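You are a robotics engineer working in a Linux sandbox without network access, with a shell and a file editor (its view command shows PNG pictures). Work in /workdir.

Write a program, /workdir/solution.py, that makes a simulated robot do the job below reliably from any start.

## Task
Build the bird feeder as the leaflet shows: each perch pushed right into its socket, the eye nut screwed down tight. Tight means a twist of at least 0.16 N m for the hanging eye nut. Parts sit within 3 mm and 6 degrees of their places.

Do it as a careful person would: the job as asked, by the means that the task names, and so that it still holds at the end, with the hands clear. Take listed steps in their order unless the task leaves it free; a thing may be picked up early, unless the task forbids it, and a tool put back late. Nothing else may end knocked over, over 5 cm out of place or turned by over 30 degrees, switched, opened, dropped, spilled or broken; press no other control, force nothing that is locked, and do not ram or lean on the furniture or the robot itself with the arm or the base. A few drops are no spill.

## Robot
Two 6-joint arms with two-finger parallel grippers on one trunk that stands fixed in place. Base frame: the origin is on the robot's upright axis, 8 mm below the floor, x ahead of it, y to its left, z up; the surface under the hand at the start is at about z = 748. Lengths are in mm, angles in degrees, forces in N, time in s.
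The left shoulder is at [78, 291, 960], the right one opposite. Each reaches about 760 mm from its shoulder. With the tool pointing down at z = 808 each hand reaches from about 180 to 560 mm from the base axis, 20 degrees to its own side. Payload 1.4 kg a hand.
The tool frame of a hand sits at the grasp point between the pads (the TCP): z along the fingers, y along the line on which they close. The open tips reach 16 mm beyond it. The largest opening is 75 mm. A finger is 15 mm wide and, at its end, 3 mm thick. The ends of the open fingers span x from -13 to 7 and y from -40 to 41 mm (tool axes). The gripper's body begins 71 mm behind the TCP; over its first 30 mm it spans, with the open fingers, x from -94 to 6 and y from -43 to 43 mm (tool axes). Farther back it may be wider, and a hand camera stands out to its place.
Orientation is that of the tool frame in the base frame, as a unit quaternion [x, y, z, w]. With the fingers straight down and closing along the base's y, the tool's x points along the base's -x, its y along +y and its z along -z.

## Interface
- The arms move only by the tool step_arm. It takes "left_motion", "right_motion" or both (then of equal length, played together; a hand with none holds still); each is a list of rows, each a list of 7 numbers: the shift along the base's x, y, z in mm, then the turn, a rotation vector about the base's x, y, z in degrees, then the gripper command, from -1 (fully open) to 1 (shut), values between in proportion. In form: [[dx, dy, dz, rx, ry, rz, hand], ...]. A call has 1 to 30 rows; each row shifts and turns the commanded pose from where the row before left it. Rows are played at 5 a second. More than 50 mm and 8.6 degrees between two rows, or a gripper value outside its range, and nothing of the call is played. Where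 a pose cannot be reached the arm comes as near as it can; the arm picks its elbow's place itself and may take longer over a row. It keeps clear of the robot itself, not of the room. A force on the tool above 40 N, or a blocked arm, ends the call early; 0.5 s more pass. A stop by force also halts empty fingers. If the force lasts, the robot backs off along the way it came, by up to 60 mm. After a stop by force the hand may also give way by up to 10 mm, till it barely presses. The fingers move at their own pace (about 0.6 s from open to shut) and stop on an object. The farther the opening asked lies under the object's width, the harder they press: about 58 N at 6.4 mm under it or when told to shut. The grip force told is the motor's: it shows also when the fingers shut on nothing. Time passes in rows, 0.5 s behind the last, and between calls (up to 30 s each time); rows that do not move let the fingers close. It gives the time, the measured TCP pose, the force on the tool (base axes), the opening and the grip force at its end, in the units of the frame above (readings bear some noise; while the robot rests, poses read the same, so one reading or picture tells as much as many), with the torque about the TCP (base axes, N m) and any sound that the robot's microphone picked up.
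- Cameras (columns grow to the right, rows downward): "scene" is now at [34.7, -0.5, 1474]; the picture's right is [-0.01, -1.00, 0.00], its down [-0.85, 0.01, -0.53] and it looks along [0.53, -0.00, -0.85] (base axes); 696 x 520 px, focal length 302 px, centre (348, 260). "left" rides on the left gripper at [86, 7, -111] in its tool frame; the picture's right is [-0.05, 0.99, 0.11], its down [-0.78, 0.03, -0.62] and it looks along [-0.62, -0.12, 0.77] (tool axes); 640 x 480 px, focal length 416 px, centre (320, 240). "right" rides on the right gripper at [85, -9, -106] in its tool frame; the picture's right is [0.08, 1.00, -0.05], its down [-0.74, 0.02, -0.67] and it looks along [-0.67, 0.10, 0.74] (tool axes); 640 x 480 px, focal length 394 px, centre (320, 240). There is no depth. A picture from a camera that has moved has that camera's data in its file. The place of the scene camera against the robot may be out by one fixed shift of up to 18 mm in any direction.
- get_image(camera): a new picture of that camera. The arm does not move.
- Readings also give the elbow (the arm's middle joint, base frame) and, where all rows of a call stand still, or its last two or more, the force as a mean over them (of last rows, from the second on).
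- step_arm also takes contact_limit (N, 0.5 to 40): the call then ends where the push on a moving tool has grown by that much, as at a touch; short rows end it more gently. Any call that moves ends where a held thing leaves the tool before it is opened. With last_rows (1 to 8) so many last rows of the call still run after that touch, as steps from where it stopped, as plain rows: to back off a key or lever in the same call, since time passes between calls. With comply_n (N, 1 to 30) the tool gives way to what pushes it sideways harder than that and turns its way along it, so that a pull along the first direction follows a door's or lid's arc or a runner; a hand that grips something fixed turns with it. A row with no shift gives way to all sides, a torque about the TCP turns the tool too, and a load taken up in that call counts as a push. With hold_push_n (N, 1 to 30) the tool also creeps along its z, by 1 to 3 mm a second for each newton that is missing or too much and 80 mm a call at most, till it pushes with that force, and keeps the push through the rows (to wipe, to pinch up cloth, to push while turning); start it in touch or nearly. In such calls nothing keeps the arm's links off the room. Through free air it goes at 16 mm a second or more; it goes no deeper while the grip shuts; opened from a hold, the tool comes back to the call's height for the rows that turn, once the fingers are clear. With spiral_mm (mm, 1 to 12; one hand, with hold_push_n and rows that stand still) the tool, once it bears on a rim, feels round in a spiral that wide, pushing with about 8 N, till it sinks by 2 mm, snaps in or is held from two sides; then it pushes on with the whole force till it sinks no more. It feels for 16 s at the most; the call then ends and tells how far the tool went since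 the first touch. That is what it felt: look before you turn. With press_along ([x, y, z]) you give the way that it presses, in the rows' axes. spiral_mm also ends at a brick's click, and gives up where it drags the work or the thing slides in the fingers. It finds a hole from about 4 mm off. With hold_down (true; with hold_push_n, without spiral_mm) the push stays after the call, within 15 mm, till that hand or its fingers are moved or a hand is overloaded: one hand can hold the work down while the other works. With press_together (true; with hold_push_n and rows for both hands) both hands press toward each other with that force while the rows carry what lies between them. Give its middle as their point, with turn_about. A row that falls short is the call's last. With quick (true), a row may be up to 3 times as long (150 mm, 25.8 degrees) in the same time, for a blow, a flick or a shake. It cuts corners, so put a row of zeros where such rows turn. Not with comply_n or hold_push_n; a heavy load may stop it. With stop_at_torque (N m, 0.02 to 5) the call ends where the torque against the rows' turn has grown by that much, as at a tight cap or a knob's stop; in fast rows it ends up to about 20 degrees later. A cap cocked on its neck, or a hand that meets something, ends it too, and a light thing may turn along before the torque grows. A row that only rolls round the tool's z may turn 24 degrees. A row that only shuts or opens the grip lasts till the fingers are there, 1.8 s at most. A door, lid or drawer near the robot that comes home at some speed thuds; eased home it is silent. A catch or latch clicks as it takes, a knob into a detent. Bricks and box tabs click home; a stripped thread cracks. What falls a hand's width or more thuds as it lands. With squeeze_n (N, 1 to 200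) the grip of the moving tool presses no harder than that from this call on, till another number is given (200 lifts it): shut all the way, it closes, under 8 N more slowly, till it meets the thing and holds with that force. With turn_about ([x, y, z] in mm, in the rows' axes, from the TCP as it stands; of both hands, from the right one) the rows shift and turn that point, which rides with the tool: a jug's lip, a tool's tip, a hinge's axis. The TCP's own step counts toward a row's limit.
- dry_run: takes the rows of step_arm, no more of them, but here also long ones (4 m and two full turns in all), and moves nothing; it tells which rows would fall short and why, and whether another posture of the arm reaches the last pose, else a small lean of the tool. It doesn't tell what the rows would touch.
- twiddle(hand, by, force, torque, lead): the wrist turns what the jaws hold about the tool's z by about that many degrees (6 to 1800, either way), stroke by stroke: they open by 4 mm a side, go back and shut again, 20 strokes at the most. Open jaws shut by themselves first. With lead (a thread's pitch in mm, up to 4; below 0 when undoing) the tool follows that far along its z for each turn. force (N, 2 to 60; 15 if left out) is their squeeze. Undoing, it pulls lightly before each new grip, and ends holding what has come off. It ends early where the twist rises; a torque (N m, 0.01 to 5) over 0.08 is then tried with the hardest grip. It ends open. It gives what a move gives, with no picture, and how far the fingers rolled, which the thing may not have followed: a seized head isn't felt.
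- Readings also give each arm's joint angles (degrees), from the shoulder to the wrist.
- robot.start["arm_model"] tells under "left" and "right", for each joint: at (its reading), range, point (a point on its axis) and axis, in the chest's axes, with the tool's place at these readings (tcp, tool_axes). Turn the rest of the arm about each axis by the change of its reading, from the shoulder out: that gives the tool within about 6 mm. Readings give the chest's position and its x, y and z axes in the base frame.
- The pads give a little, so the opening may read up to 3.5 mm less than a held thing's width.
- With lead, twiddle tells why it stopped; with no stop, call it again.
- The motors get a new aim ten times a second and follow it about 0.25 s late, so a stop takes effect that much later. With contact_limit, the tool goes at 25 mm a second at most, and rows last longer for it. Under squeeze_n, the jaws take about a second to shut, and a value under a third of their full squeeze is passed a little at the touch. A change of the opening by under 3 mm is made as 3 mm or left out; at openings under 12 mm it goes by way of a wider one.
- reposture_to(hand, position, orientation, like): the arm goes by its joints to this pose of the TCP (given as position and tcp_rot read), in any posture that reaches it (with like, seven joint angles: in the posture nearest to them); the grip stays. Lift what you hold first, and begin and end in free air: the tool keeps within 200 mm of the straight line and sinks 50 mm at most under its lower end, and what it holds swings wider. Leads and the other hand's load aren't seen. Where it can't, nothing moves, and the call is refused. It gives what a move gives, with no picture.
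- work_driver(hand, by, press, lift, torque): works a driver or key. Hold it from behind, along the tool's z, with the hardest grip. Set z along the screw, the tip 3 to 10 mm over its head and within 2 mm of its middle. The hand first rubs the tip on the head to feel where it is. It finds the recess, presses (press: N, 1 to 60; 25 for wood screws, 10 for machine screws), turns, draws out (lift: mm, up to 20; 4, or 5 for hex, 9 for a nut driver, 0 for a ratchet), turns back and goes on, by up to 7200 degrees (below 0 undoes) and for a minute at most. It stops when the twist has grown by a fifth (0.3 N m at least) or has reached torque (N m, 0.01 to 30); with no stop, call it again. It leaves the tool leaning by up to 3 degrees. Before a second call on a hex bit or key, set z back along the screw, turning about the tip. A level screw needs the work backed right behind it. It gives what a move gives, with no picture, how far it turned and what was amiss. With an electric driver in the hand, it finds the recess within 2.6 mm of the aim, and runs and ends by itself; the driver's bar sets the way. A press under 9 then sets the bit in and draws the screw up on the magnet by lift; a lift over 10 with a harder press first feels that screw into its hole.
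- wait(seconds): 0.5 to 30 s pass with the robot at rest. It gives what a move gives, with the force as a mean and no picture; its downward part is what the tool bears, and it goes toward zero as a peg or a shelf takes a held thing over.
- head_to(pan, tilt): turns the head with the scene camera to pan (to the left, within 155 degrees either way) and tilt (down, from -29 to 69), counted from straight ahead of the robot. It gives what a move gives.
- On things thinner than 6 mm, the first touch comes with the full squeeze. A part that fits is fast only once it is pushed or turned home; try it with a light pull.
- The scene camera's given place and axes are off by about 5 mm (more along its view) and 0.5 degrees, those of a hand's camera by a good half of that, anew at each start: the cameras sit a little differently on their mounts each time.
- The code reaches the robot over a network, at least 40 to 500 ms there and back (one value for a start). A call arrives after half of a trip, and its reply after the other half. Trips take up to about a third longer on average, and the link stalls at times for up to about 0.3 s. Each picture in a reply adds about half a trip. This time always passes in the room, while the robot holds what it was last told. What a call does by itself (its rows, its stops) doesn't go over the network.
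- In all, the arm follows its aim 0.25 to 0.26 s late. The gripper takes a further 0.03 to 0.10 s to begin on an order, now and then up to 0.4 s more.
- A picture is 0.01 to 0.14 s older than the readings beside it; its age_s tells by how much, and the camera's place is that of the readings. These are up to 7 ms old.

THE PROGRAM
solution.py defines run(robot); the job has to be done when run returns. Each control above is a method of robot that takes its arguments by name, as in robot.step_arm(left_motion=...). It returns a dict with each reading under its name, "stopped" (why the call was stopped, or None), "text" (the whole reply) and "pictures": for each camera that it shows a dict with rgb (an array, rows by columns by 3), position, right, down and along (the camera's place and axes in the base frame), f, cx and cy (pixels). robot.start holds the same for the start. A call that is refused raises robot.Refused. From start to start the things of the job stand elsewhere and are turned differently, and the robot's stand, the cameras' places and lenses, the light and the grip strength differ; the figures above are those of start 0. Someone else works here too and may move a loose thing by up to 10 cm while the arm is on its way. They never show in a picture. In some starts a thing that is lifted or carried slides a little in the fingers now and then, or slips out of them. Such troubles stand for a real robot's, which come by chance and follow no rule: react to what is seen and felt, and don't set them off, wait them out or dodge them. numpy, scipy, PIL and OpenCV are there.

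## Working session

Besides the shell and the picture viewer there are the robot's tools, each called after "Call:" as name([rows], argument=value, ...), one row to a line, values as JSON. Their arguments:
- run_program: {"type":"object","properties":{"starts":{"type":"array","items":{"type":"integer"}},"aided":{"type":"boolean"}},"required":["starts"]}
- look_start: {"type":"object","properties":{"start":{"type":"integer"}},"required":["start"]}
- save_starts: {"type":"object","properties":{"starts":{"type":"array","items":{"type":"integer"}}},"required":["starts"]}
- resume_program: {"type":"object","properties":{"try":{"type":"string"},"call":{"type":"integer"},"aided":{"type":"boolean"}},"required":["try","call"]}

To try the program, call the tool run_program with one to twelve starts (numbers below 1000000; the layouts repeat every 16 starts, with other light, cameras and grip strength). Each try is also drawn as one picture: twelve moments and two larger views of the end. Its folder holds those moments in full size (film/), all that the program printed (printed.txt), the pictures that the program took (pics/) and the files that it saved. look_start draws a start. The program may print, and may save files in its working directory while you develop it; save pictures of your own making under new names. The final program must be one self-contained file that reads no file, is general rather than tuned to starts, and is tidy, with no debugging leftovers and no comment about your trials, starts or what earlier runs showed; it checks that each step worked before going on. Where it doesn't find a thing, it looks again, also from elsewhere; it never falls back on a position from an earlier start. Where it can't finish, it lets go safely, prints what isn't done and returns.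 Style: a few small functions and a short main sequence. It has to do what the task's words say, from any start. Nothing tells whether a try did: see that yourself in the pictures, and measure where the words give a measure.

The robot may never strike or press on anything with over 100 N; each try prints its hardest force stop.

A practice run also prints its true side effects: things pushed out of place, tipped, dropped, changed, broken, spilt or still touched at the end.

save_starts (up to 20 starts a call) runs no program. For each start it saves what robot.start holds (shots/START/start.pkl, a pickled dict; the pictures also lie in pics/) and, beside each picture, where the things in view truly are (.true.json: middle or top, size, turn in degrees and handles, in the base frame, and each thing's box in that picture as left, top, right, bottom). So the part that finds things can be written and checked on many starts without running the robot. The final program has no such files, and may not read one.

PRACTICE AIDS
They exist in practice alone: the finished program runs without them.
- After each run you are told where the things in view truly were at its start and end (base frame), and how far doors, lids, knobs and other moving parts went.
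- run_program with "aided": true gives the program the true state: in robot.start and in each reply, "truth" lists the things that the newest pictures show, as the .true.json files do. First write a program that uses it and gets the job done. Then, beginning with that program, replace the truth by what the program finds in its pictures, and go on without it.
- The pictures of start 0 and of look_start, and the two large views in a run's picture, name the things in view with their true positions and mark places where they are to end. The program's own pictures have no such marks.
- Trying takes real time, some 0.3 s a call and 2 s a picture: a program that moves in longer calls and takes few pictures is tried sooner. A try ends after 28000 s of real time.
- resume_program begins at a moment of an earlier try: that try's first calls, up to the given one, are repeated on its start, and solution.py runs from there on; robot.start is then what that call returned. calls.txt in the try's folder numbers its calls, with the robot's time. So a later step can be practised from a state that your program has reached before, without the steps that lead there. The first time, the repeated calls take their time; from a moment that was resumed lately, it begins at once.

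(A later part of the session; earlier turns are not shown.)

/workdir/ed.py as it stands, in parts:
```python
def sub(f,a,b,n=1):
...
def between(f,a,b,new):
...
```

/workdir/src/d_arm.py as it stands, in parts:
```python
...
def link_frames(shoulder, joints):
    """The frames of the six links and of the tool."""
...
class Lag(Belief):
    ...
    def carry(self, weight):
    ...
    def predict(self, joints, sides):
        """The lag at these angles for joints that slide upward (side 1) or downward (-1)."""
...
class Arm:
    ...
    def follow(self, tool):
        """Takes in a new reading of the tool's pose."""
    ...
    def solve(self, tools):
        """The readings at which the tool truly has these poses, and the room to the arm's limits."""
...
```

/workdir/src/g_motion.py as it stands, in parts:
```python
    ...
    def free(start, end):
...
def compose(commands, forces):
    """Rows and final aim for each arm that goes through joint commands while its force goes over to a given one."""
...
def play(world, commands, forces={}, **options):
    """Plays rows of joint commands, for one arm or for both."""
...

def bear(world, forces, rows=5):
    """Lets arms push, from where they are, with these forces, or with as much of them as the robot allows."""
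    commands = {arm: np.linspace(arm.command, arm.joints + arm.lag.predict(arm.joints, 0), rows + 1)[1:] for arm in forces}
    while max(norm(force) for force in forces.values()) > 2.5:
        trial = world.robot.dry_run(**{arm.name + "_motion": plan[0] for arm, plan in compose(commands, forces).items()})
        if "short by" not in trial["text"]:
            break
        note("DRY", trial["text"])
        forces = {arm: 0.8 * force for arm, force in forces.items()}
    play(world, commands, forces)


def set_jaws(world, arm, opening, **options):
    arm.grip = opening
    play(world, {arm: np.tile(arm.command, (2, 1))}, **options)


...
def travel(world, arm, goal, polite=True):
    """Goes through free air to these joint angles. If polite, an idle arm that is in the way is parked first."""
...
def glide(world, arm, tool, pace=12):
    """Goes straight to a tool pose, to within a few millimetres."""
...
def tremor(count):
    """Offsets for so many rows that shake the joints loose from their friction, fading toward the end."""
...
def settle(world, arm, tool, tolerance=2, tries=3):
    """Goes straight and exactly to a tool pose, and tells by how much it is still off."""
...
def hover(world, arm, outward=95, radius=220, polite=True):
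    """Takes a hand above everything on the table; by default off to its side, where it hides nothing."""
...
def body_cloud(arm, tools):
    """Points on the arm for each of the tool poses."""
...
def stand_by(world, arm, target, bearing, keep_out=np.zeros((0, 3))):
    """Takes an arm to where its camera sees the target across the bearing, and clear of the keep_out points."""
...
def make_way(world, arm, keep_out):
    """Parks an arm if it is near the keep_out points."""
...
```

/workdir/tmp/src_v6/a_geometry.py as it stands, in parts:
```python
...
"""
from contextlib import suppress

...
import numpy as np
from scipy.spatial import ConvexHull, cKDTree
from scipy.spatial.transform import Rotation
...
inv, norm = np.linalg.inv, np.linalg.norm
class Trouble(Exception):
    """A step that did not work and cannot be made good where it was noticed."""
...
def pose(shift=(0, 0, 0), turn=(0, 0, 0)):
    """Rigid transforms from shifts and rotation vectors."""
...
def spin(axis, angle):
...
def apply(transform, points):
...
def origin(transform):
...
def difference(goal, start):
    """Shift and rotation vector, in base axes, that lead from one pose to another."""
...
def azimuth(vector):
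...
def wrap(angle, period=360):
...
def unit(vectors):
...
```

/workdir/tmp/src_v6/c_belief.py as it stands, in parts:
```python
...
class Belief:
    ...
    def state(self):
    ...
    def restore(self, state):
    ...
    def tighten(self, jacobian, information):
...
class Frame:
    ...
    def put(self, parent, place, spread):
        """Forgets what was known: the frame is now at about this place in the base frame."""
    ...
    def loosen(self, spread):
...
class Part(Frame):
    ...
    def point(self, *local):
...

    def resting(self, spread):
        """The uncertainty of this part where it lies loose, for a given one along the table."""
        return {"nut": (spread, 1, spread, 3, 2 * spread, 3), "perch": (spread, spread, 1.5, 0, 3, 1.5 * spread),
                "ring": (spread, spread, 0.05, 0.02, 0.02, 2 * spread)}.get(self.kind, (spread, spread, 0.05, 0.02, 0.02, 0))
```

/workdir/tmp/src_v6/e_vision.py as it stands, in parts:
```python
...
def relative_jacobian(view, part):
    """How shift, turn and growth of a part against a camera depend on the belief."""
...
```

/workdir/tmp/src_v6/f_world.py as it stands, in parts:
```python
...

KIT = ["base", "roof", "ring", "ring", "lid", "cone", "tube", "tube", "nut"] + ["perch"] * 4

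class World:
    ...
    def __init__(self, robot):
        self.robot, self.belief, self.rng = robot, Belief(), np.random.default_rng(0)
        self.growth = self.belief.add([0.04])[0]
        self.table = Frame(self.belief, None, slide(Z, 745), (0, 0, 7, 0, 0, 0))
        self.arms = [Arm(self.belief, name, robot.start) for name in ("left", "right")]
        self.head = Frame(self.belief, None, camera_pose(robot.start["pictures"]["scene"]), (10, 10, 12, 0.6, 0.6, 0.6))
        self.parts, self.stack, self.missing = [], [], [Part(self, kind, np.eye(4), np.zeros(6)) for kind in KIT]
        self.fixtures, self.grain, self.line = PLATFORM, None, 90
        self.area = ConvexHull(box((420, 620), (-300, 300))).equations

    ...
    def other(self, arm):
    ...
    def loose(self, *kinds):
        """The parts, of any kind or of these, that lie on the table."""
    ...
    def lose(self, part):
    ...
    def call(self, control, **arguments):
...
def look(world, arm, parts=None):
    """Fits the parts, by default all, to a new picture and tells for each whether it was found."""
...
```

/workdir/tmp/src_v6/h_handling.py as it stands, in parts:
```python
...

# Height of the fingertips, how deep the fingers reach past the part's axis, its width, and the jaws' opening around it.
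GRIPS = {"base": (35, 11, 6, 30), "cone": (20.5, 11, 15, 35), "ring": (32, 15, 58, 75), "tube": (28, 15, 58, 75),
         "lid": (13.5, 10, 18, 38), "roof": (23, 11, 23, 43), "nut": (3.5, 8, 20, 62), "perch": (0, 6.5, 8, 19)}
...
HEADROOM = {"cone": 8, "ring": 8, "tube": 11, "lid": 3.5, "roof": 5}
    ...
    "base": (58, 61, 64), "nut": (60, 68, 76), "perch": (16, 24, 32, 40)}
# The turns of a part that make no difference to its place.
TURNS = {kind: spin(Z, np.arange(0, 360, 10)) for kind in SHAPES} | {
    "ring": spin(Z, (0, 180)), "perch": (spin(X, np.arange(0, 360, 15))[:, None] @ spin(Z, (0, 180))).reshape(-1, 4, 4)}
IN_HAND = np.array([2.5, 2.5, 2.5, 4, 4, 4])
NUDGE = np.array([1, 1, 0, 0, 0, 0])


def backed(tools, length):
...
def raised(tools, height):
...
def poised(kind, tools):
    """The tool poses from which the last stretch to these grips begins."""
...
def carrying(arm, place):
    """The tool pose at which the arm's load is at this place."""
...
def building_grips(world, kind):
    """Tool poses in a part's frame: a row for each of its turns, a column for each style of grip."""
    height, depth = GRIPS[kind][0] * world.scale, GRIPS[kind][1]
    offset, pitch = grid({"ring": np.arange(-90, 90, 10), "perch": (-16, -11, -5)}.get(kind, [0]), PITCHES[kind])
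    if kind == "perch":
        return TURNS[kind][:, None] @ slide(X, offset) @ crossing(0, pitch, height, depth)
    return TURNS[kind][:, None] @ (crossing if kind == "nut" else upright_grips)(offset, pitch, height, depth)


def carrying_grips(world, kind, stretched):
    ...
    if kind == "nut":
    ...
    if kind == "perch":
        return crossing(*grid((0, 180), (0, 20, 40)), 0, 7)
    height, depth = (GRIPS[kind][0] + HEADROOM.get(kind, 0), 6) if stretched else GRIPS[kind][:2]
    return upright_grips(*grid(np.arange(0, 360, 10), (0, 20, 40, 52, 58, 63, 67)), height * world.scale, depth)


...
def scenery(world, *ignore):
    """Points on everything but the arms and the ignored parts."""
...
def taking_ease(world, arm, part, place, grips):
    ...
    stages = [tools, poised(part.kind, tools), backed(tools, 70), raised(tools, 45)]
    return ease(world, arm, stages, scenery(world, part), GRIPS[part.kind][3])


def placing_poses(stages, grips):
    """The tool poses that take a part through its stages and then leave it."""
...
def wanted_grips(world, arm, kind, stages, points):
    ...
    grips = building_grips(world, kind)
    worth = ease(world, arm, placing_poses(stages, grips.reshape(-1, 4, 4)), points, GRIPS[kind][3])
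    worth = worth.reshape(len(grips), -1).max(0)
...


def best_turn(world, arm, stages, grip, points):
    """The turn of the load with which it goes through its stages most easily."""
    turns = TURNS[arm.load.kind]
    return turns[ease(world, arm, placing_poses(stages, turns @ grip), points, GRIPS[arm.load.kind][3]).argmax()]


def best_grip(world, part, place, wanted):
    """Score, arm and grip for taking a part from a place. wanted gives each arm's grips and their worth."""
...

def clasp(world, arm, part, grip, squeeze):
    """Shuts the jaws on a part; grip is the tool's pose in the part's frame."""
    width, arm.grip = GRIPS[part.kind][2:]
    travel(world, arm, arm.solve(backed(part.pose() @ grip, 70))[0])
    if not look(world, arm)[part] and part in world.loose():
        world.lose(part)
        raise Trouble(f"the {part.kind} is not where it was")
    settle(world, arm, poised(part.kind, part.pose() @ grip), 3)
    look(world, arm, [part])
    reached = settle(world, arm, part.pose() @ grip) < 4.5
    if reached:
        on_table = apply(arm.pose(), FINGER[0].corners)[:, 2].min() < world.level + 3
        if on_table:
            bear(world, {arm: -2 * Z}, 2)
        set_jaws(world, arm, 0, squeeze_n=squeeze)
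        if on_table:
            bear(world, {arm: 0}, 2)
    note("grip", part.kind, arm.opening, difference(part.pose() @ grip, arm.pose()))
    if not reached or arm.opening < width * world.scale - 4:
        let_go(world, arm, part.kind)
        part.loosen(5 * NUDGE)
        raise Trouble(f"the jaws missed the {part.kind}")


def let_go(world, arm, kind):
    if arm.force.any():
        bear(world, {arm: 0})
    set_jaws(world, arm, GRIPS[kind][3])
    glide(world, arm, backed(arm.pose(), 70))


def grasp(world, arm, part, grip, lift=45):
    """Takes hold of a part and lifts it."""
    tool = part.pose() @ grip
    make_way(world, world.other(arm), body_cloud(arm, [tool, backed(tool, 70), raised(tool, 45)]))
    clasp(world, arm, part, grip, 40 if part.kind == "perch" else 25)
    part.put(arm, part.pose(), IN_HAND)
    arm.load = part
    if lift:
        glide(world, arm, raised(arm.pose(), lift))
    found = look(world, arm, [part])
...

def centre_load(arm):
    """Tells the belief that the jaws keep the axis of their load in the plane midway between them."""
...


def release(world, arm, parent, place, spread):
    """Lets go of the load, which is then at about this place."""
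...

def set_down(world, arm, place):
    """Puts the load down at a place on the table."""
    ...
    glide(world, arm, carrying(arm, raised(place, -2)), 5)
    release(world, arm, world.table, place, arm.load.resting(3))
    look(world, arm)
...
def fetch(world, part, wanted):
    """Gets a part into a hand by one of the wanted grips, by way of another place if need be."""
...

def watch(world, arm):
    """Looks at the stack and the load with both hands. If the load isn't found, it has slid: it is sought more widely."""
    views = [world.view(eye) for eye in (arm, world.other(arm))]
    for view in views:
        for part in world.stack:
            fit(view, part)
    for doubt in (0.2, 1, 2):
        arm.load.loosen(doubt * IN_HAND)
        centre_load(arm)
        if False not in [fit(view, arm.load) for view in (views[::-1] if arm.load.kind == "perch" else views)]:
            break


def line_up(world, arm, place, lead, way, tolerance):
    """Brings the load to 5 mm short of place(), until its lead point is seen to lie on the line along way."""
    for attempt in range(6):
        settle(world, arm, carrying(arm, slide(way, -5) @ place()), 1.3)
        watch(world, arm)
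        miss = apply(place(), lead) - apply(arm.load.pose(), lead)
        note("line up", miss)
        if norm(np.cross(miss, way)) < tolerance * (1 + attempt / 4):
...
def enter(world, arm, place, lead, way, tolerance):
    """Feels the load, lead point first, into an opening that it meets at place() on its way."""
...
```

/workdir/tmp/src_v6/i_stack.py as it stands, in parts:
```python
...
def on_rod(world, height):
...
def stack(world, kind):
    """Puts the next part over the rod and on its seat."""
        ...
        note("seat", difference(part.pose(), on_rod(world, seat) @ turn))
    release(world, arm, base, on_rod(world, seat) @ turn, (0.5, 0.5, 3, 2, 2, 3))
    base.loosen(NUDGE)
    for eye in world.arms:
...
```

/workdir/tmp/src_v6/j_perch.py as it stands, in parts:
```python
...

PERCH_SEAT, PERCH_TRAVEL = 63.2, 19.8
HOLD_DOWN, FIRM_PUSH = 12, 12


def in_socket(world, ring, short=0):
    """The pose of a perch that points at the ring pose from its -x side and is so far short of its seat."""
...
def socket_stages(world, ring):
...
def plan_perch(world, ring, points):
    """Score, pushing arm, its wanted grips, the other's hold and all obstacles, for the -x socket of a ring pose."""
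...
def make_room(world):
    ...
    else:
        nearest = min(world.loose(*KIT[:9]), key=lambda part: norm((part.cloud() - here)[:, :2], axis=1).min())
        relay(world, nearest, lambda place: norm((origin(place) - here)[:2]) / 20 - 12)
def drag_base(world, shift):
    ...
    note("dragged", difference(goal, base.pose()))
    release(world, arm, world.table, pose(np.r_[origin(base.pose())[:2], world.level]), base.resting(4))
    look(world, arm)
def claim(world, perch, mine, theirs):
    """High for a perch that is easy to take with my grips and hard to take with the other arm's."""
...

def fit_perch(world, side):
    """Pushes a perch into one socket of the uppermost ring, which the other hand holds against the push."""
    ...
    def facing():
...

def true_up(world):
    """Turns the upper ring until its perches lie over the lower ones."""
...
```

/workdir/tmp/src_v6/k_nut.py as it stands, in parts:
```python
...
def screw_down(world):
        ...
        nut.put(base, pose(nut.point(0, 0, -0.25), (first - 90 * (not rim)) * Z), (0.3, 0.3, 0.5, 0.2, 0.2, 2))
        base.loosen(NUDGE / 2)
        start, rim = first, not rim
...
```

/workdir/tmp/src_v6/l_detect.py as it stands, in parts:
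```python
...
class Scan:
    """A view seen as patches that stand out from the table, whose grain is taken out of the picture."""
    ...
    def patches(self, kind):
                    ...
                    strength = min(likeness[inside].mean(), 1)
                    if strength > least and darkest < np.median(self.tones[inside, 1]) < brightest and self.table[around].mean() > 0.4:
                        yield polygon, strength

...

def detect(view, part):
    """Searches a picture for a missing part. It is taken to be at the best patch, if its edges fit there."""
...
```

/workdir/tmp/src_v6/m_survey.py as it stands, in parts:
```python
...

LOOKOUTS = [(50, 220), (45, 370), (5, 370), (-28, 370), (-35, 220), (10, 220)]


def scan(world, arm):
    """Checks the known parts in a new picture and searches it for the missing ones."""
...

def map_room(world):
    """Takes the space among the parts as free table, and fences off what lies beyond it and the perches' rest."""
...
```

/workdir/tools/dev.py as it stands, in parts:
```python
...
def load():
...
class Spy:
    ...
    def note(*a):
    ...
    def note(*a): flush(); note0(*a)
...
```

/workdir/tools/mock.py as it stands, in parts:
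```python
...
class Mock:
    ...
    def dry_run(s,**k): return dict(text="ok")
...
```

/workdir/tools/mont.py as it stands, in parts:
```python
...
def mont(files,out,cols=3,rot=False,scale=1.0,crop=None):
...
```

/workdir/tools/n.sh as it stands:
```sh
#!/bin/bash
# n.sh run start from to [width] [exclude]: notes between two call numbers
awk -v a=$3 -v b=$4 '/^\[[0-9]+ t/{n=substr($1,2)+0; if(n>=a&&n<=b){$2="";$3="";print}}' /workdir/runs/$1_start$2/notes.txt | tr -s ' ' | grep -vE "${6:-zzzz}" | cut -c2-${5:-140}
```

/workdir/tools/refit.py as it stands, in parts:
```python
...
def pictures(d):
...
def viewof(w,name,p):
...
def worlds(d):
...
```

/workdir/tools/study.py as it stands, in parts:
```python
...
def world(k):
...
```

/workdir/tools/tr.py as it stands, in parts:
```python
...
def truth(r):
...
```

```bash
cd /workdir && python - <<'E'
from ed import *
sub('a_geometry.py','from contextlib import suppress','from collections import namedtuple\nfrom contextlib import suppress')
H='h_handling.py'
between(H,'# Height of the fingertips','# The turns of a part','''# How a part is held: the fingertips' height, how much higher they may be at full stretch, how deep they reach past
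# its axis, its width, the jaws' opening around it, its weight, and how far the fingers lean while it is built in.
Hold = namedtuple("Hold", "height headroom depth width opening weight pitches", defaults=[(46, 52, 55, 58, 61, 64)])
HOLDS = {
    "base": Hold(35, 0, 11, 6, 30, 0, (58, 61, 64)),
    "cone": Hold(20.5, 8, 11, 15, 35, 0.3),
    "ring": Hold(32, 8, 15, 58, 75, 1.6),
    "tube": Hold(28, 11, 15, 58, 75, 0.45),
    "lid": Hold(13.5, 3.5, 10, 18, 38, 0.5),
    "roof": Hold(23, 5, 11, 23, 43, 0.8),
    "nut": Hold(3.5, 0, 8, 20, 62, 0.6, (60, 68, 76)),
    "perch": Hold(0, 0, 6.5, 8, 19, 0.05, (16, 24, 32, 40)),
}
''')
sub(H,'IN_HAND = np.array([2.5, 2.5, 2.5, 4, 4, 4])','IN_HAND = np.array([1.3, 1.3, 1.3, 2.5, 2.5, 2.5])')
sub(H,'height, depth = GRIPS[kind][0] * world.scale, GRIPS[kind][1]','height, depth = HOLDS[kind].height * world.scale, HOLDS[kind].depth')
sub(H,'PITCHES[kind])','HOLDS[kind].pitches)')
sub(H,'''    height, depth = (GRIPS[kind][0] + HEADROOM.get(kind, 0), 6) if stretched else GRIPS[kind][:2]
''','''    hold = HOLDS[kind]
    height, depth = (hold.height + hold.headroom, 6) if stretched else (hold.height, hold.depth)
''')
sub(H,'GRIPS[part.kind][3]','HOLDS[part.kind].opening',0)
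sub(H,'GRIPS[kind][3]','HOLDS[kind].opening',0)
sub(H,'GRIPS[arm.load.kind][3]','HOLDS[arm.load.kind].opening',0)
between(H,'def clasp(','def centre_load','''def clasp(world, arm, part, grip, squeeze):
    """Shuts the jaws on a part; grip is the tool's pose in the part's frame."""
    arm.grip, loose = HOLDS[part.kind].opening, part in world.loose()
    travel(world, arm, arm.solve(backed(part.pose() @ grip, 70))[0])
    if loose:
        part.loosen(part.resting(2))
    if not look(world, arm)[part] and loose:
        world.lose(part)
        raise Trouble(f"the {part.kind} is not where it was")
    settle(world, arm, poised(part.kind, part.pose() @ grip), 3)
    look(world, arm, [part])
    reached = settle(world, arm, part.pose() @ grip) < 4.5
    if reached:
        on_table = apply(arm.pose(), FINGER[0].corners)[:, 2].min() < world.level + 3
        if on_table:
            bear(world, {arm: -2 * Z}, 2)
        set_jaws(world, arm, 0, squeeze_n=squeeze)
        if on_table:
            bear(world, {arm: 0}, 2)
    note("grip", part.kind, arm.opening, difference(part.pose() @ grip, arm.pose()))
    if not reached or arm.opening < HOLDS[part.kind].width * world.scale - 4:
        let_go(world, arm, part.kind)
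        if loose:
            world.lose(part)
        raise Trouble(f"the jaws missed the {part.kind}")


def let_go(world, arm, kind):
    arm.lag.carry(0)
    bear(world, {arm: 0}, 3)
    set_jaws(world, arm, HOLDS[kind].opening)
    glide(world, arm, backed(arm.pose(), 70))


def grasp(world, arm, part, grip, lift=45):
    """Takes hold of a part and lifts it."""
    tool = part.pose() @ grip
    make_way(world, world.other(arm), body_cloud(arm, [tool, backed(tool, 70), raised(tool, 45)]))
    clasp(world, arm, part, grip, 40 if part.kind == "perch" else 25)
    part.put(arm, part.pose(), IN_HAND)
    arm.load = part
    arm.lag.carry(HOLDS[part.kind].weight)
    centre_load(arm)
    if lift:
        glide(world, arm, raised(arm.pose(), lift))


''')
between(H,'def watch(','def line_up','''def watch(world, arm):
    """Looks at the stack and the load with both hands. A load that fits badly may have slid, and is sought more widely."""
    views = [world.view(eye) for eye in (arm, world.other(arm))]
    for view in views:
        for part in world.stack:
            fit(view, part)
    before, trials = world.belief.state(), []
    for doubt, handicap in ((0.3, 0), (2, 0.15), (5, 0.2)):
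        world.belief.restore(before)
        arm.load.loosen(doubt * IN_HAND)
        centre_load(arm)
        shares = [fit(view, arm.load) for view in (views[::-1] if arm.load.kind == "perch" else views)]
        trials.append((np.mean([share for share in shares if share is not None] or [0]) - handicap, world.belief.state()))
        if trials[-1][0] > 0.7:
            break
    world.belief.restore(max(trials, key=lambda trial: trial[0])[1])
    note("watch", np.array([trial[0] for trial in trials]), world.belief.mean[arm.load.index])


''')
G='g_motion.py'
between(G,'def bear(','def set_jaws','''def bear(world, forces, rows=5, shaken=None):
    """Lets arms push, from where they are, with these forces, or with as much of them as the robot allows."""
    commands = {arm: np.linspace(arm.command, arm.joints + arm.lag.predict(arm.joints, 0), rows + 1)[1:] for arm in forces}
    if shaken:
        commands[shaken] += tremor(rows)
    while max(norm(force) for force in forces.values()) > 2.5:
        trial = world.robot.dry_run(**{arm.name + "_motion": plan[0] for arm, plan in compose(commands, forces).items()})
        if "short by" not in trial["text"]:
            break
        note("DRY", trial["text"][:60])
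        forces = {arm: 0.8 * force for arm, force in forces.items()}
    play(world, commands, forces)


''')
J='j_perch.py'
sub(J,'PERCH_SEAT, PERCH_TRAVEL = 63.2, 19.8\nHOLD_DOWN, FIRM_PUSH = 12, 12\n','PERCH_SEAT, PERCH_TRAVEL = 63.7, 19.3\nHOLD_DOWN, FIRM_PUSH = 12, 12\nRING_PLAY = (0.5, 0.5, 0.2, 0.5, 0.5, 2.5)\n')
between(J,'def fit_perch(','def true_up','''def facing(world, side):
    """The pose of the uppermost ring, turned so that one or the other socket lies on its -x side."""
    return world.stack[-1].pose() @ spin(Z, side)


def shortfall(world, side, perch):
    """By how much a perch stands farther out of a socket than it should."""
    return -(inv(in_socket(world, facing(world, side))) @ perch.pose())[0, 3]


def offer_perch(world, side, arm, wanted, crowd):
    """Brings a loose perch before a socket, and tells how it is turned."""
    holder = world.other(arm)
    perch = max(world.loose("perch"), key=lambda perch: claim(world, perch, wanted, {holder: wanted[arm]}))
    grip = fetch(world, perch, wanted)[1]
    stages = socket_stages(world, facing(world, side))
    turn = best_turn(world, arm, stages, grip, crowd)
    tools = placing_poses(stages, turn @ inv(perch.local()))
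    make_way(world, holder, body_cloud(arm, tools))
    travel(world, arm, arm.solve(tools[0])[0])
    look(world, arm, world.stack)
    return turn


def retake_perch(world, side, arm, wanted, perch):
    """Takes hold of a perch that sticks in its socket, and tells how it is turned."""
    score, _, grip = best_grip(world, perch, perch.pose(), wanted)
    if score <= 0:
        raise Trouble("a perch cannot be taken again")
    grasp(world, arm, perch, grip, lift=0)
    local = inv(in_socket(world, facing(world, side))) @ perch.pose()
    return max(TURNS["perch"], key=lambda turn: (turn * local).sum())


def push_home(world, side, arm, turn):
    """Slides the perch down its socket and pushes it firmly home, shaking it so that it doesn't jam."""
    holder, way = world.other(arm), facing(world, side)[:3, 0]
    bear(world, {arm: 2 * way, holder: -6 * Z - 3 * way}, 3)
    glide(world, arm, carrying(arm, in_socket(world, facing(world, side)) @ turn), 4)
    note("slid", origin(inv(in_socket(world, facing(world, side))) @ arm.load.pose()))
    for _ in range(3):
        bear(world, {arm: FIRM_PUSH * way, holder: -HOLD_DOWN * Z - FIRM_PUSH * way}, 20, arm)
        note("pushed", origin(inv(in_socket(world, facing(world, side))) @ arm.load.pose()), norm(arm.force))
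        bear(world, {arm: 0, holder: 0})
        note("relaxed", origin(inv(in_socket(world, facing(world, side))) @ arm.load.pose()))
        if shortfall(world, side, arm.load) < 1:
            break


def inspect_perch(world, side, arm, perch):
    """Measures from the side how deep a perch sits."""
    world.stack[0].loosen(2 * NUDGE)
    world.stack[-1].loosen(RING_PLAY)
    seen = look(world, world.other(arm), world.stack + [perch])[perch]
    note("oblique", shortfall(world, side, perch))
    stand_by(world, arm, origin(perch.pose()), azimuth(perch.pose()[:3, 0]))
    if not (look(world, arm, world.stack + [perch])[perch] or seen):
        world.lose(perch)
        raise Trouble("a perch is not in its socket")
    world.pushed.append(perch)
    note("PERCHED", shortfall(world, side, perch), azimuth(world.stack[-1].pose()[:3, 0]))
    if shortfall(world, side, perch) > 1.3 * world.pushed.count(perch):
        raise Trouble("a perch is not home")


def fit_perch(world, side):
    """Pushes a perch into one socket of the uppermost ring, which the other hand holds against the push."""
    ring = world.stack[-1]
    begun = [part for part in world.parts if part.parent is ring and shortfall(world, side, part) > -PERCH_SEAT]
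    score, arm, wanted, hold, crowd = plan_perch(world, facing(world, side), scenery(world, ring, *begun))
    if score <= 0:
        raise Trouble("there is no room to push a perch in")
    note("PERCH", side, score, arm.name)
    turn = retake_perch(world, side, arm, wanted, *begun) if begun else offer_perch(world, side, arm, wanted, crowd)
    perch, holder = arm.load, world.other(arm)
    clasp(world, holder, ring, spin(Z, side) @ hold, 40)
    world.stack[0].loosen(NUDGE / 2)
    ring.loosen(RING_PLAY)
    perch.loosen(IN_HAND)
    watch(world, arm)
    if not begun:
        glide(world, arm, carrying(arm, in_socket(world, facing(world, side), PERCH_TRAVEL + 10) @ turn), 8)
        watch(world, arm)
        enter(world, arm, lambda: in_socket(world, facing(world, side), PERCH_TRAVEL - 1) @ turn,
              turn[0, :3] * PERCH_HALF * world.scale, facing(world, side)[:3, 0], 1.2)
    push_home(world, side, arm, turn)
    release(world, arm, ring, in_socket(world, facing(world, side)), (4, 0.6, 0.6, 0, 1.5, 1.5))
    let_go(world, holder, "ring")
    inspect_perch(world, side, arm, perch)


''')
sub('f_world.py','self.parts, self.stack, self.missing = [], [], [Part','self.parts, self.stack, self.pushed = [], [], []\n        self.missing = [Part')
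sub('m_survey.py','LOOKOUTS = [(50, 220), (45, 370), (5, 370)','LOOKOUTS = [(40, 220), (5, 370)')
E
grep -n "GRIPS\|PITCHES\|HEADROOM" src/*.py
```

```text
(no output)
```

```bash
cd /workdir && python - <<'E'
from ed import *
sub('f_world.py','"tube", "tube", "nut"] + ["perch"] * 4','"tube", "tube"] + ["perch"] * 4 + ["nut"]')
sub('j_perch.py','world.loose(*KIT[:9])','world.loose(*set(KIT) - {"perch"})')
L='l_detect.py'
sub(L,'''                    if strength > least and darkest < np.median(self.tones[inside, 1]) < brightest and self.table[around].mean() > 0.4:
''','''                    if (strength > least and darkest < np.median(self.tones[inside, 1]) < brightest
                            and free[inside].mean() > 0.8 and self.table[around].mean() > 0.4):
''')
between(L,'def detect(',None,'''def in_row(world, place, others):
    """Whether another perch lies beside this place, as they do on their rest."""
    return any(abs(local[0, 0]) > 0.98 and abs(local[0, 3]) < 10 and abs(abs(local[1, 3]) - 36) < 8
               for local in [inv(place) @ other for other in others + [perch.pose() for perch in world.loose("perch")]])


def detect(view, part, standard):
    """Searches a picture for a missing part. It is taken to be at the best patch, if that is up to the standard."""
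    world, scan, trials = view.world, Scan(view), []
    before, candidates = world.belief.state(), scan.candidates(part.kind) if scan.tones is not None else []
    for score, place in candidates:
        if part.kind == "perch" and not in_row(world, place, [other for _, other in candidates]):
            score -= 0.3
        part.put(world.table, place, part.resting(4))
        world.parts.append(part)
        trials.append((score + (fit(view, part) or 0), part.nominal, world.belief.state()))
        trace_trial(view, part, score, trials[-1][0] - score)
        world.parts.remove(part)
        world.belief.restore(before)
    score, part.nominal, state = max(trials, key=lambda trial: trial[0], default=(0, part.nominal, None))
    if score > standard:
        world.belief.restore(state)
        part.loosen(part.resting(4))
        world.missing.remove(part)
        world.parts.append(part)
        note("found", part.kind, score, origin(part.pose()))


''')
between('m_survey.py','def scan(','def map_room','''def scan(world, arm, standard):
    """Checks the known parts in a new picture and searches it for the missing ones."""
    view = world.view(arm)
    shares = {part: fit(view, part) for part in world.parts}
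    patches = Scan(view)
    for part in world.loose():
        presence = patches.presence(part)
        if presence is not None and shares[part] is not None and presence + shares[part] / 4 < 0.35:
            note("LOST", part.kind, presence, shares[part], origin(part.pose()))
            world.lose(part)
    for part in sorted(world.missing, key=lambda part: KIT.index(part.kind)):
        detect(view, part, standard)


def survey(world, thorough):
    """Looks with the head, then with the hands from above: everywhere, or until nothing is missing."""
    for standard in (1.85, 1.65, 1.45):
        for arm in world.arms:
            hover(world, arm)
        for pan in (0, 28, -28):
            world.call("head_to", pan=pan, tilt=56)
            scan(world, None, standard)
        for arm in world.arms:
            for lookout in LOOKOUTS:
                if thorough or world.missing:
                    hover(world, arm, *lookout)
                    scan(world, arm, standard)
            hover(world, arm)
        if not world.missing:
            return
    raise Trouble(f"a {world.missing[0].kind} is nowhere to be seen")


''')
E
cat > tmp/e2e.py <<'E'
"""end-to-end replay of the first survey with the real detector"""
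import os; os.environ['OMP_NUM_THREADS']=os.environ['OPENBLAS_NUM_THREADS']='1'
import sys,time; sys.path.insert(0,'/workdir/tools'); from refit import *; from tr import truth
cv2.setNumThreads(1)
D=sorted(glob.glob('/workdir/runs/033_*'))+sorted(glob.glob('/workdir/runs/032_*'))
for d in D[int(sys.argv[1])::2] if len(sys.argv[1])==1 else ['/workdir/runs/'+a for a in sys.argv[1:]]:
    W=worlds(d); P=pictures(d)[:15]; w=W(P[0][0]); w.grain=None; w.area=S.ConvexHull(S.box((420, 620), (-300, 300))).equations; t0=time.time()
    th={}
    for n,c,k,r in log(d):
        if n<=P[-1][0]:
            for t in truth(r): th[t['name'],tuple(t['centre'])]=t
    ev=[]; S.note=lambda *a:ev.append(f'{i}:{a[0][0]}{a[1][:2]}{a[2]:.2f}')
    for i in [2,0,1,3,5,6,7,8,9,11,12,13,14]:
        n,name,p=P[i]; old=W(n)
        for a,b in zip(w.arms,old.arms): a.follow(S.link_frames(b.mount,b.joints)[-1])
        v=viewof(w,name,p); w.view=lambda arm:v; S.scan(w,None,1.85)
    E=[]
    for q in w.parts:
        c=q.point(0,0,22 if q.kind=='nut' else 0)[:2]; t=min((t for t in th.values() if dev.KIND.get(t['name'])==q.kind),key=lambda t:S.norm(c-t['centre'][:2]))
        E.append((q.kind,c-t['centre'][:2],S.wrap(S.azimuth(q.pose()[:3,0])-t['yaw'],360 if q.kind=='nut' else 180)*(q.kind in('nut','ring','perch'))))
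    m=np.median([e[1] for e in E],0)
    print(d[-3:],f'{time.time()-t0:.0f}s','MISSING' if w.missing else '',*[q.kind for q in w.missing],*[f'BAD {k} {S.norm(e-m):.0f} {y:.0f};' for k,e,y in E if S.norm(e-m)>7 or abs(y)>7],'|',*[e for e in ev if not e.startswith('0:f')],flush=True)
E
(python tmp/e2e.py 0 > tmp/e0.txt 2>&1 & python tmp/e2e.py 1 > tmp/e1.txt 2>&1; wait; cat tmp/e0.txt tmp/e1.txt)
```

```text
100 6s  BAD tube 8 -0; | 2:fba2.08 2:fro2.15 2:fri1.99 2:fri1.95 2:fli2.14 2:fco2.05 2:ftu1.97 2:ftu1.95 2:fpe2.10 2:fpe2.05 2:fpe2.04 2:fpe2.01
102 6s  BAD perch 7 -3; | 2:fba2.12 2:fro2.24 2:fri1.98 2:fri1.93 2:fli2.24 2:fco2.03 2:ftu1.92 2:ftu1.87 2:fpe1.99 2:fpe1.93 2:fnu2.09
104 10s MISSING tube BAD roof 7 0; BAD lid 10 -0; BAD perch 13 -1; BAD nut 7 1; BAD perch 32 -1; BAD perch 8 -1; BAD perch 32 4; BAD tube 20 -0; | 2:fba2.03 2:fro2.15 2:fri1.92 2:fri1.88 2:fli2.15 2:fco2.17 2:fpe1.94 2:fnu2.02 6:fpe1.99 6:fpe2.02 7:fpe1.85 8:ftu1.88
106 7s  | 2:fba2.10 2:fro2.18 2:fri2.07 2:fri2.06 2:fli2.21 2:fco1.99 2:ftu2.17 2:ftu2.14 2:fpe2.10 2:fpe2.09 2:fpe2.07 2:fpe2.07 2:fnu1.93
t96 6s  | 2:fba2.10 2:fro2.22 2:fri1.97 2:fri1.96 2:fli2.23 2:fco1.99 2:ftu2.02 2:ftu1.91 2:fpe2.15 2:fpe2.05 2:fpe1.98 2:fpe1.86 2:fnu1.93
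t98 13s  | 2:fba2.05 2:fro2.23 2:fri2.09 2:fri2.08 2:fli2.14 2:fco2.10 2:ftu2.04 2:ftu1.94 2:fpe2.01 2:fnu1.95 6:fpe1.86 6:fpe1.88 12:fpe2.09
rt0 6s  | 2:fba2.07 2:fro2.21 2:fri2.04 2:fri1.99 2:fli2.26 2:ftu2.10 2:ftu2.06 2:fpe2.11 2:fpe2.06 2:fpe2.01 2:fpe1.95 2:fnu1.97
rt3 6s  | 2:fba2.09 2:fro2.17 2:fri2.03 2:fri2.03 2:fli2.18 2:fco1.96 2:ftu2.09 2:ftu2.08 2:fpe2.24 2:fpe2.19 2:fpe2.16 2:fpe2.09 2:fnu1.91
101 6s  | 2:fba2.07 2:fro2.17 2:fri2.09 2:fri2.09 2:fli2.01 2:fco1.90 2:ftu1.99 2:ftu1.95 2:fpe2.13 2:fpe1.98 2:fpe1.97 2:fpe1.91 2:fnu2.08
103 9s MISSING tube | 2:fba2.06 2:fro2.19 2:fri1.98 2:fri1.96 2:fli2.08 2:fco2.05 2:fpe2.05 2:fpe2.06 2:fpe1.94 2:fpe1.93 2:fnu2.09 7:Lpe0.00 7:ftu1.92 14:fpe2.20
105 9s MISSING cone perch BAD tube 8 -0; | 2:fba1.97 2:fro2.00 2:fri1.94 2:fri1.92 2:fli2.09 2:ftu2.15 2:ftu2.08 2:fpe2.16 2:fpe2.13 2:fpe2.15 2:fpe1.96 6:fnu1.92 14:Lpe0.30
107 6s  | 2:fba1.98 2:fro2.12 2:fri1.91 2:fri1.87 2:fli2.16 2:fco2.06 2:ftu1.98 2:ftu1.94 2:fpe2.18 2:fpe2.15 2:fpe2.14 2:fpe2.09
t97 11s MISSING tube perch | 2:fba2.08 2:fro2.13 2:fri2.03 2:fri1.98 2:fli2.19 2:fco2.12 2:fpe1.97 2:fpe1.93 2:fpe1.89 2:fnu1.94 5:ftu1.87 7:Lpe0.13
t99 7s  | 2:fba2.01 2:fro2.22 2:fri2.13 2:fri2.06 2:fli2.15 2:fco2.13 2:ftu1.87 2:fpe2.15 2:fpe2.07 2:fpe2.04 2:fpe1.99 2:fnu2.13
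t15 9s  | 2:fba2.01 2:fro2.22 2:fri2.08 2:fri2.05 2:fco2.06 2:ftu1.94 2:fpe1.97 2:fpe1.92 2:fpe1.91 2:fpe1.89 1:fli2.08 5:fnu1.97 13:ftu1.92
rt9 11s  BAD roof 51 -0; BAD perch 48 1; BAD nut 26 0; BAD cone 12 0; BAD tube 14 -0; BAD ring 11 3; BAD lid 8 0; BAD perch 40 4; BAD perch 38 1; | 2:fba2.04 2:fro2.20 2:fri2.05 2:fri2.05 2:fli2.21 2:fco1.97 2:ftu2.11 2:ftu1.97 2:fpe2.25 2:fpe2.11 2:fpe2.02 2:fpe2.02 2:fnu2.03 9:Lnu0.02 9:fnu2.06 11:Lba0.06 11:Lli0.01 11:Lpe0.23 11:fba1.94 12:Lri0.07 12:Lri0.14 12:Lco0.02 12:Ltu0.05 12:Ltu0.11 12:fri2.05 12:fco2.01 12:ftu2.07 12:ftu2.06 13:fri2.01 13:fli2.17 14:Lpe0.21 14:Lpe0.13 14:fpe2.18 14:fpe2.18 14:fpe2.03
```

```bash
cd /workdir && tools/n.sh 032 9 0 34 220 found; python - <<'E'
import sys; sys.path.insert(0,'/workdir/tools'); from refit import *; from mont import mont
d='/workdir/runs/032_start9'; P=pictures(d)[:15]
ims=[cv2.resize(cv2.imread(p['file'])[...,::-1][::(1 if name=='scene' else -1),::(1 if name=='scene' else -1)],(320,240),interpolation=cv2.INTER_AREA) for n,name,p in P]
mont(ims,'/workdir/tmp/m.png',3)
E
```

```text
0 STEP finding the parts
4 look4 scene base:.76/2
4 look4 scene roof:.87/3
4 look4 scene ring:.87/1
4 look4 scene ring:.86/0
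4 look4 scene lid:.96/0
4 look4 scene cone:.71/0
4 look4 scene tube:.85/0
4 look4 scene tube:.89/0
4 look4 scene nut:.86/1
4 look4 scene perch:.92/1
4 look4 scene perch:.95/0
4 look4 scene perch:.95/0
34 look4 scene perch:.95/1
34 look6 scene base:.76/9 roof:.94/2 ring:.85/1 ring:.85/0 lid:.89/1 cone:.79/2 tube:.86/0 tube:.89/1 nut:.84/0 perch:.93/4 perch:.93/1 perch:.96/3 perch:.99/3
34 look8 scene base:.78/0 roof:.96/0 ring:.87/0 ring:.82/0 lid:.97/0 cone:.82/0 tube:.82/0 tube:.90/0 nut:.84/1 perch:.93/0 perch:.99/0 perch:1.00/2 perch:1.00/0
34 look10 left tube:.84/6
34 look14 left base:.80/3 ring:.79/31 ring:.52/18 tube:.81/21
34 look16 left base:.75/2 roof:.88/3 ring:.86/6 ring:.65/12 lid:.94/5 tube:.76/8 nut:.90/1 perch:.86/4 perch:.88/7 perch:.85/4 perch:.96/3
34 look18 left base:.80/1 roof:.87/1 ring:.78/3 ring:.76/7 lid:.83/1 cone:.79/7 tube:.79/4 tube:.79/0 nut:.89/0 perch:.81/2 perch:.80/1 perch:.83/1 perch:.56/1
34 look20 left base:.80/1 ring:.83/1 ring:.84/3 cone:.80/5 tube:.73/5 tube:.85/1
34 look23 right nut:.47/5
34 look27 right base:.65/3 roof:.90/4
34 look29 right base:.76/5 roof:.88/34 ring:.84/2 ring:.87/4 lid:.93/5 cone:.84/8 tube:.72/16 tube:.80/8
34 look31 right base:.69/5 roof:.94/3 ring:.82/2 ring:.82/0 lid:.87/3 cone:.81/1 tube:.75/8 tube:.76/4 perch:.85/3 perch:.91/4 perch:.91/9
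34 look33 right base:.72/13 roof:.94/4 ring:.80/0 lid:.87/7 nut:.71/4 perch:.94/7 perch:.82/6 perch:.95/3 perch:.91/1
34 CHECKPOINT finding_the_parts call 34
34 STEP mapping the table
34 ROOM -12.79 0.99 748.65
34 CHECKPOINT mapping_the_table call 34
34 STEP making room round the base
34 LINE 100 [0 0 0 0 0 0 0 0 0 1 4 0 0 0 0 0 3 3]
34 CHECKPOINT making_room_round_the_base call 34
34 STEP cone
34 FETCH cone 11.47 right 39.0 58.0
```

View /workdir/tmp/m.png

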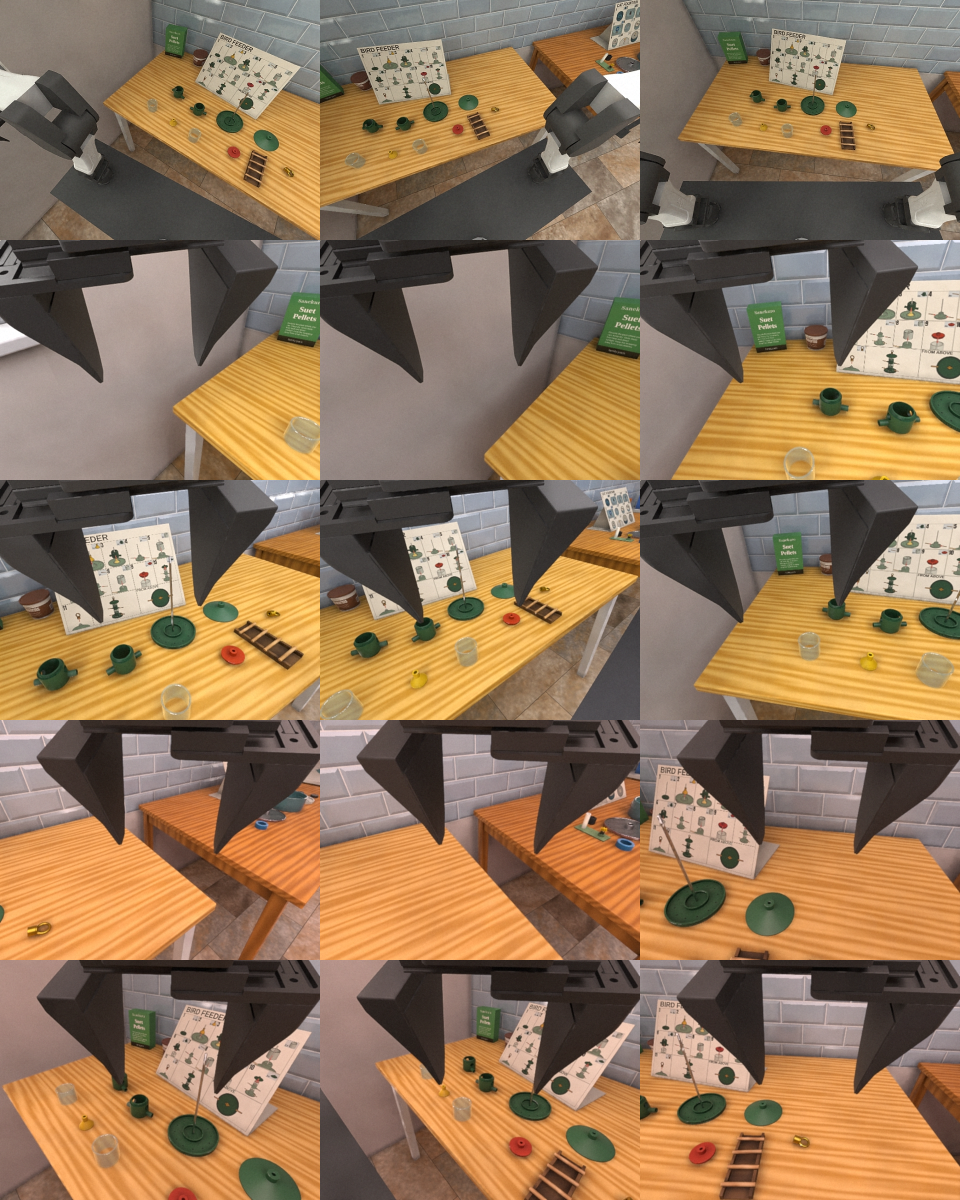

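```bash
cd /workdir && grep -n "resting" src/*.py tools/aid.py | cut -c1-170 && python - <<'E'
from ed import *
sub('a_geometry.py','from scipy.spatial import','from scipy.linalg import block_diag\nfrom scipy.spatial import')
between('c_belief.py','    def resting(',None,'''    def scatter(self, shift, turn=0):
        """Adds the doubt that the part has shifted along the table and, if that shows, turned on it."""
        up = np.outer(self.pose()[2, :3], self.pose()[2, :3])
        turn *= self.kind in ("ring", "perch") or up[2, 2] < 0.98
        self.belief.cov[np.ix_(self.index, self.index)] += block_diag(shift ** 2 * (np.eye(3) - up), turn ** 2 * up)

    def lay(self, place, doubt):
        """The part now lies on the table at about this place."""
        self.put(self.world.table, place, {"nut": (1, 1, 1, 3, 3, 3), "perch": (0, 0, 1.5, 0, 3, 0)}.get(self.kind, [0.03] * 6))
        self.scatter(doubt, 2 * doubt)


''')
H='h_handling.py'
sub(H,'part.loosen(part.resting(2))','part.scatter(2, 4)')
between(H,'def release(','def set_down','''def release(world, arm, place, parent=None, spread=None):
    """Lets go of the load, which is then at about this place, on another part or on the table."""
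    part, arm.load = arm.load, None
    if parent:
        part.put(parent, place, spread)
    else:
        part.lay(place, 3)
    let_go(world, arm, part.kind)


''')
sub(H,'release(world, arm, world.table, place, arm.load.resting(3))','release(world, arm, place)')
sub(H,'NUDGE = np.array([1, 1, 0, 0, 0, 0])\n','')
sub(H,'world.stack[0].loosen(NUDGE / 2)','world.stack[0].scatter(0.5)')
sub('i_stack.py','release(world, arm, base, on_rod(world, seat) @ turn, (0.5','release(world, arm, on_rod(world, seat) @ turn, base, (0.5')
sub('i_stack.py','base.loosen(NUDGE)','base.scatter(1)')
J='j_perch.py'
sub(J,'release(world, arm, world.table, pose(np.r_[origin(base.pose())[:2], world.level]), base.resting(4))','release(world, arm, pose(np.r_[origin(base.pose())[:2], world.level]))')
sub(J,'release(world, arm, ring, in_socket(world, facing(world, side)), (4','release(world, arm, in_socket(world, facing(world, side)), ring, (4')
sub(J,'world.stack[0].loosen(2 * NUDGE)','world.stack[0].scatter(2)')
sub(J,'world.stack[0].loosen(NUDGE / 2)','world.stack[0].scatter(0.5)')
sub('k_nut.py','base.loosen(NUDGE / 2)','base.scatter(0.5)')
L='l_detect.py'
sub(L,'''def detect(view''','''def sighted(view, part, place):
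    """Tells the belief that a part lies on the table in the direction in which a camera sees this place."""
    part.lay(place, 4)
    part.scatter(100)
    ray = unit(apply(inv(place), origin(view.camera.pose())))
    view.world.belief.tighten(relative_jacobian(view, part)[:3], (np.eye(3) - np.outer(ray, ray)) / 12)


def detect(view''')
sub(L,'        part.put(world.table, place, part.resting(4))\n','        sighted(view, part, place)\n')
sub(L,'part.loosen(part.resting(4))','part.scatter(3, 6)')
sub('m_survey.py','LOOKOUTS = [(40, 220), (5, 370), (-28, 370), (-35, 220), (10, 220)]','LOOKOUTS = [(-28, 370), (-35, 220), (5, 370), (10, 220), (35, 220)]')
sub('./tmp/e2e.py','[2,0,1,3,5,6,7,8,9,11,12,13,14]','[2,0,1,6,7,5,8,3,12,13,11,14,9]')
sub('./tmp/e2e.py',"startswith('0:f')","startswith('2:f')")
E
grep -n NUDGE src/*.py; (python tmp/e2e.py 0 > tmp/e0.txt 2>&1 & python tmp/e2e.py 1 > tmp/e1.txt 2>&1; wait; cat tmp/e0.txt tmp/e1.txt)
```

```text
src/c_belief.py:85:    def resting(self, spread):
src/h_handling.py:141:        part.loosen(part.resting(2))
src/h_handling.py:205:    release(world, arm, world.table, place, arm.load.resting(3))
src/j_perch.py:89:    release(world, arm, world.table, pose(np.r_[origin(base.pose())[:2], world.level]), base.resting(4))
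src/l_detect.py:144:        part.put(world.table, place, part.resting(4))
src/l_detect.py:153:        part.loosen(part.resting(4))
tools/aid.py:17:        part.put(w.table,T,part.resting(6)); w.missing.remove(part); w.parts.append(part); note('found',part.kind,origin(T))
100 16s  BAD lid 25 -0; BAD perch 9 3; BAD ring 26 -4; BAD tube 30 0; BAD nut 8 2; | 6:Lli0.15 6:Lpe0.04 6:Lpe0.12 6:Lpe0.15 6:Lpe0.04 6:fli2.20 6:fpe2.11 6:fpe2.10 6:fpe2.02 6:fnu2.09 7:fpe2.07 5:Lri0.34 5:fri2.00 3:Ltu0.27 3:ftu1.89 13:Lpe0.01 13:Lpe-0.01 13:Lpe0.01 13:Lnu0.10 13:fpe2.19 13:fpe2.15 13:fpe2.11 13:fnu2.09
102 7s  | 0:fpe1.93 0:fpe1.89
104 11s MISSING tube tube | 0:fpe1.85 6:fpe2.05 7:fpe1.91
106 7s  BAD ring 7 -1; BAD cone 11 0; BAD tube 8 -0; BAD tube 10 0; BAD nut 8 0; |
t96 6s  |
t98 13s  | 6:fpe1.90 6:fpe1.88 12:fpe2.06
rt0 7s  BAD ring 7 -1; | 12:fco1.92
rt3 6s  BAD ring 15 1; BAD ring 13 2; BAD cone 15 0; BAD tube 17 0; BAD tube 8 -0; |
101 7s  BAD tube 8 0; |
103 11s MISSING tube | 7:Lpe0.00 7:ftu1.92 14:fpe2.17
105 9s MISSING cone | 6:fnu1.94
107 7s  |
t97 8s MISSING tube | 6:ftu1.87
t99 10s MISSING perch perch BAD cone 8 0; BAD tube 8 0; BAD nut 58 4; BAD lid 54 -0; | 0:ftu1.88 11:Lli0.18 11:Lnu0.10 11:fnu1.93 14:Lpe0.17 14:Lpe0.32 14:fli2.05
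t15 7s  BAD nut 5 -155; | 1:fli2.07 1:fnu1.86
rt9 7s  BAD ring 10 -1; BAD cone 8 0; BAD tube 11 -0; |
```

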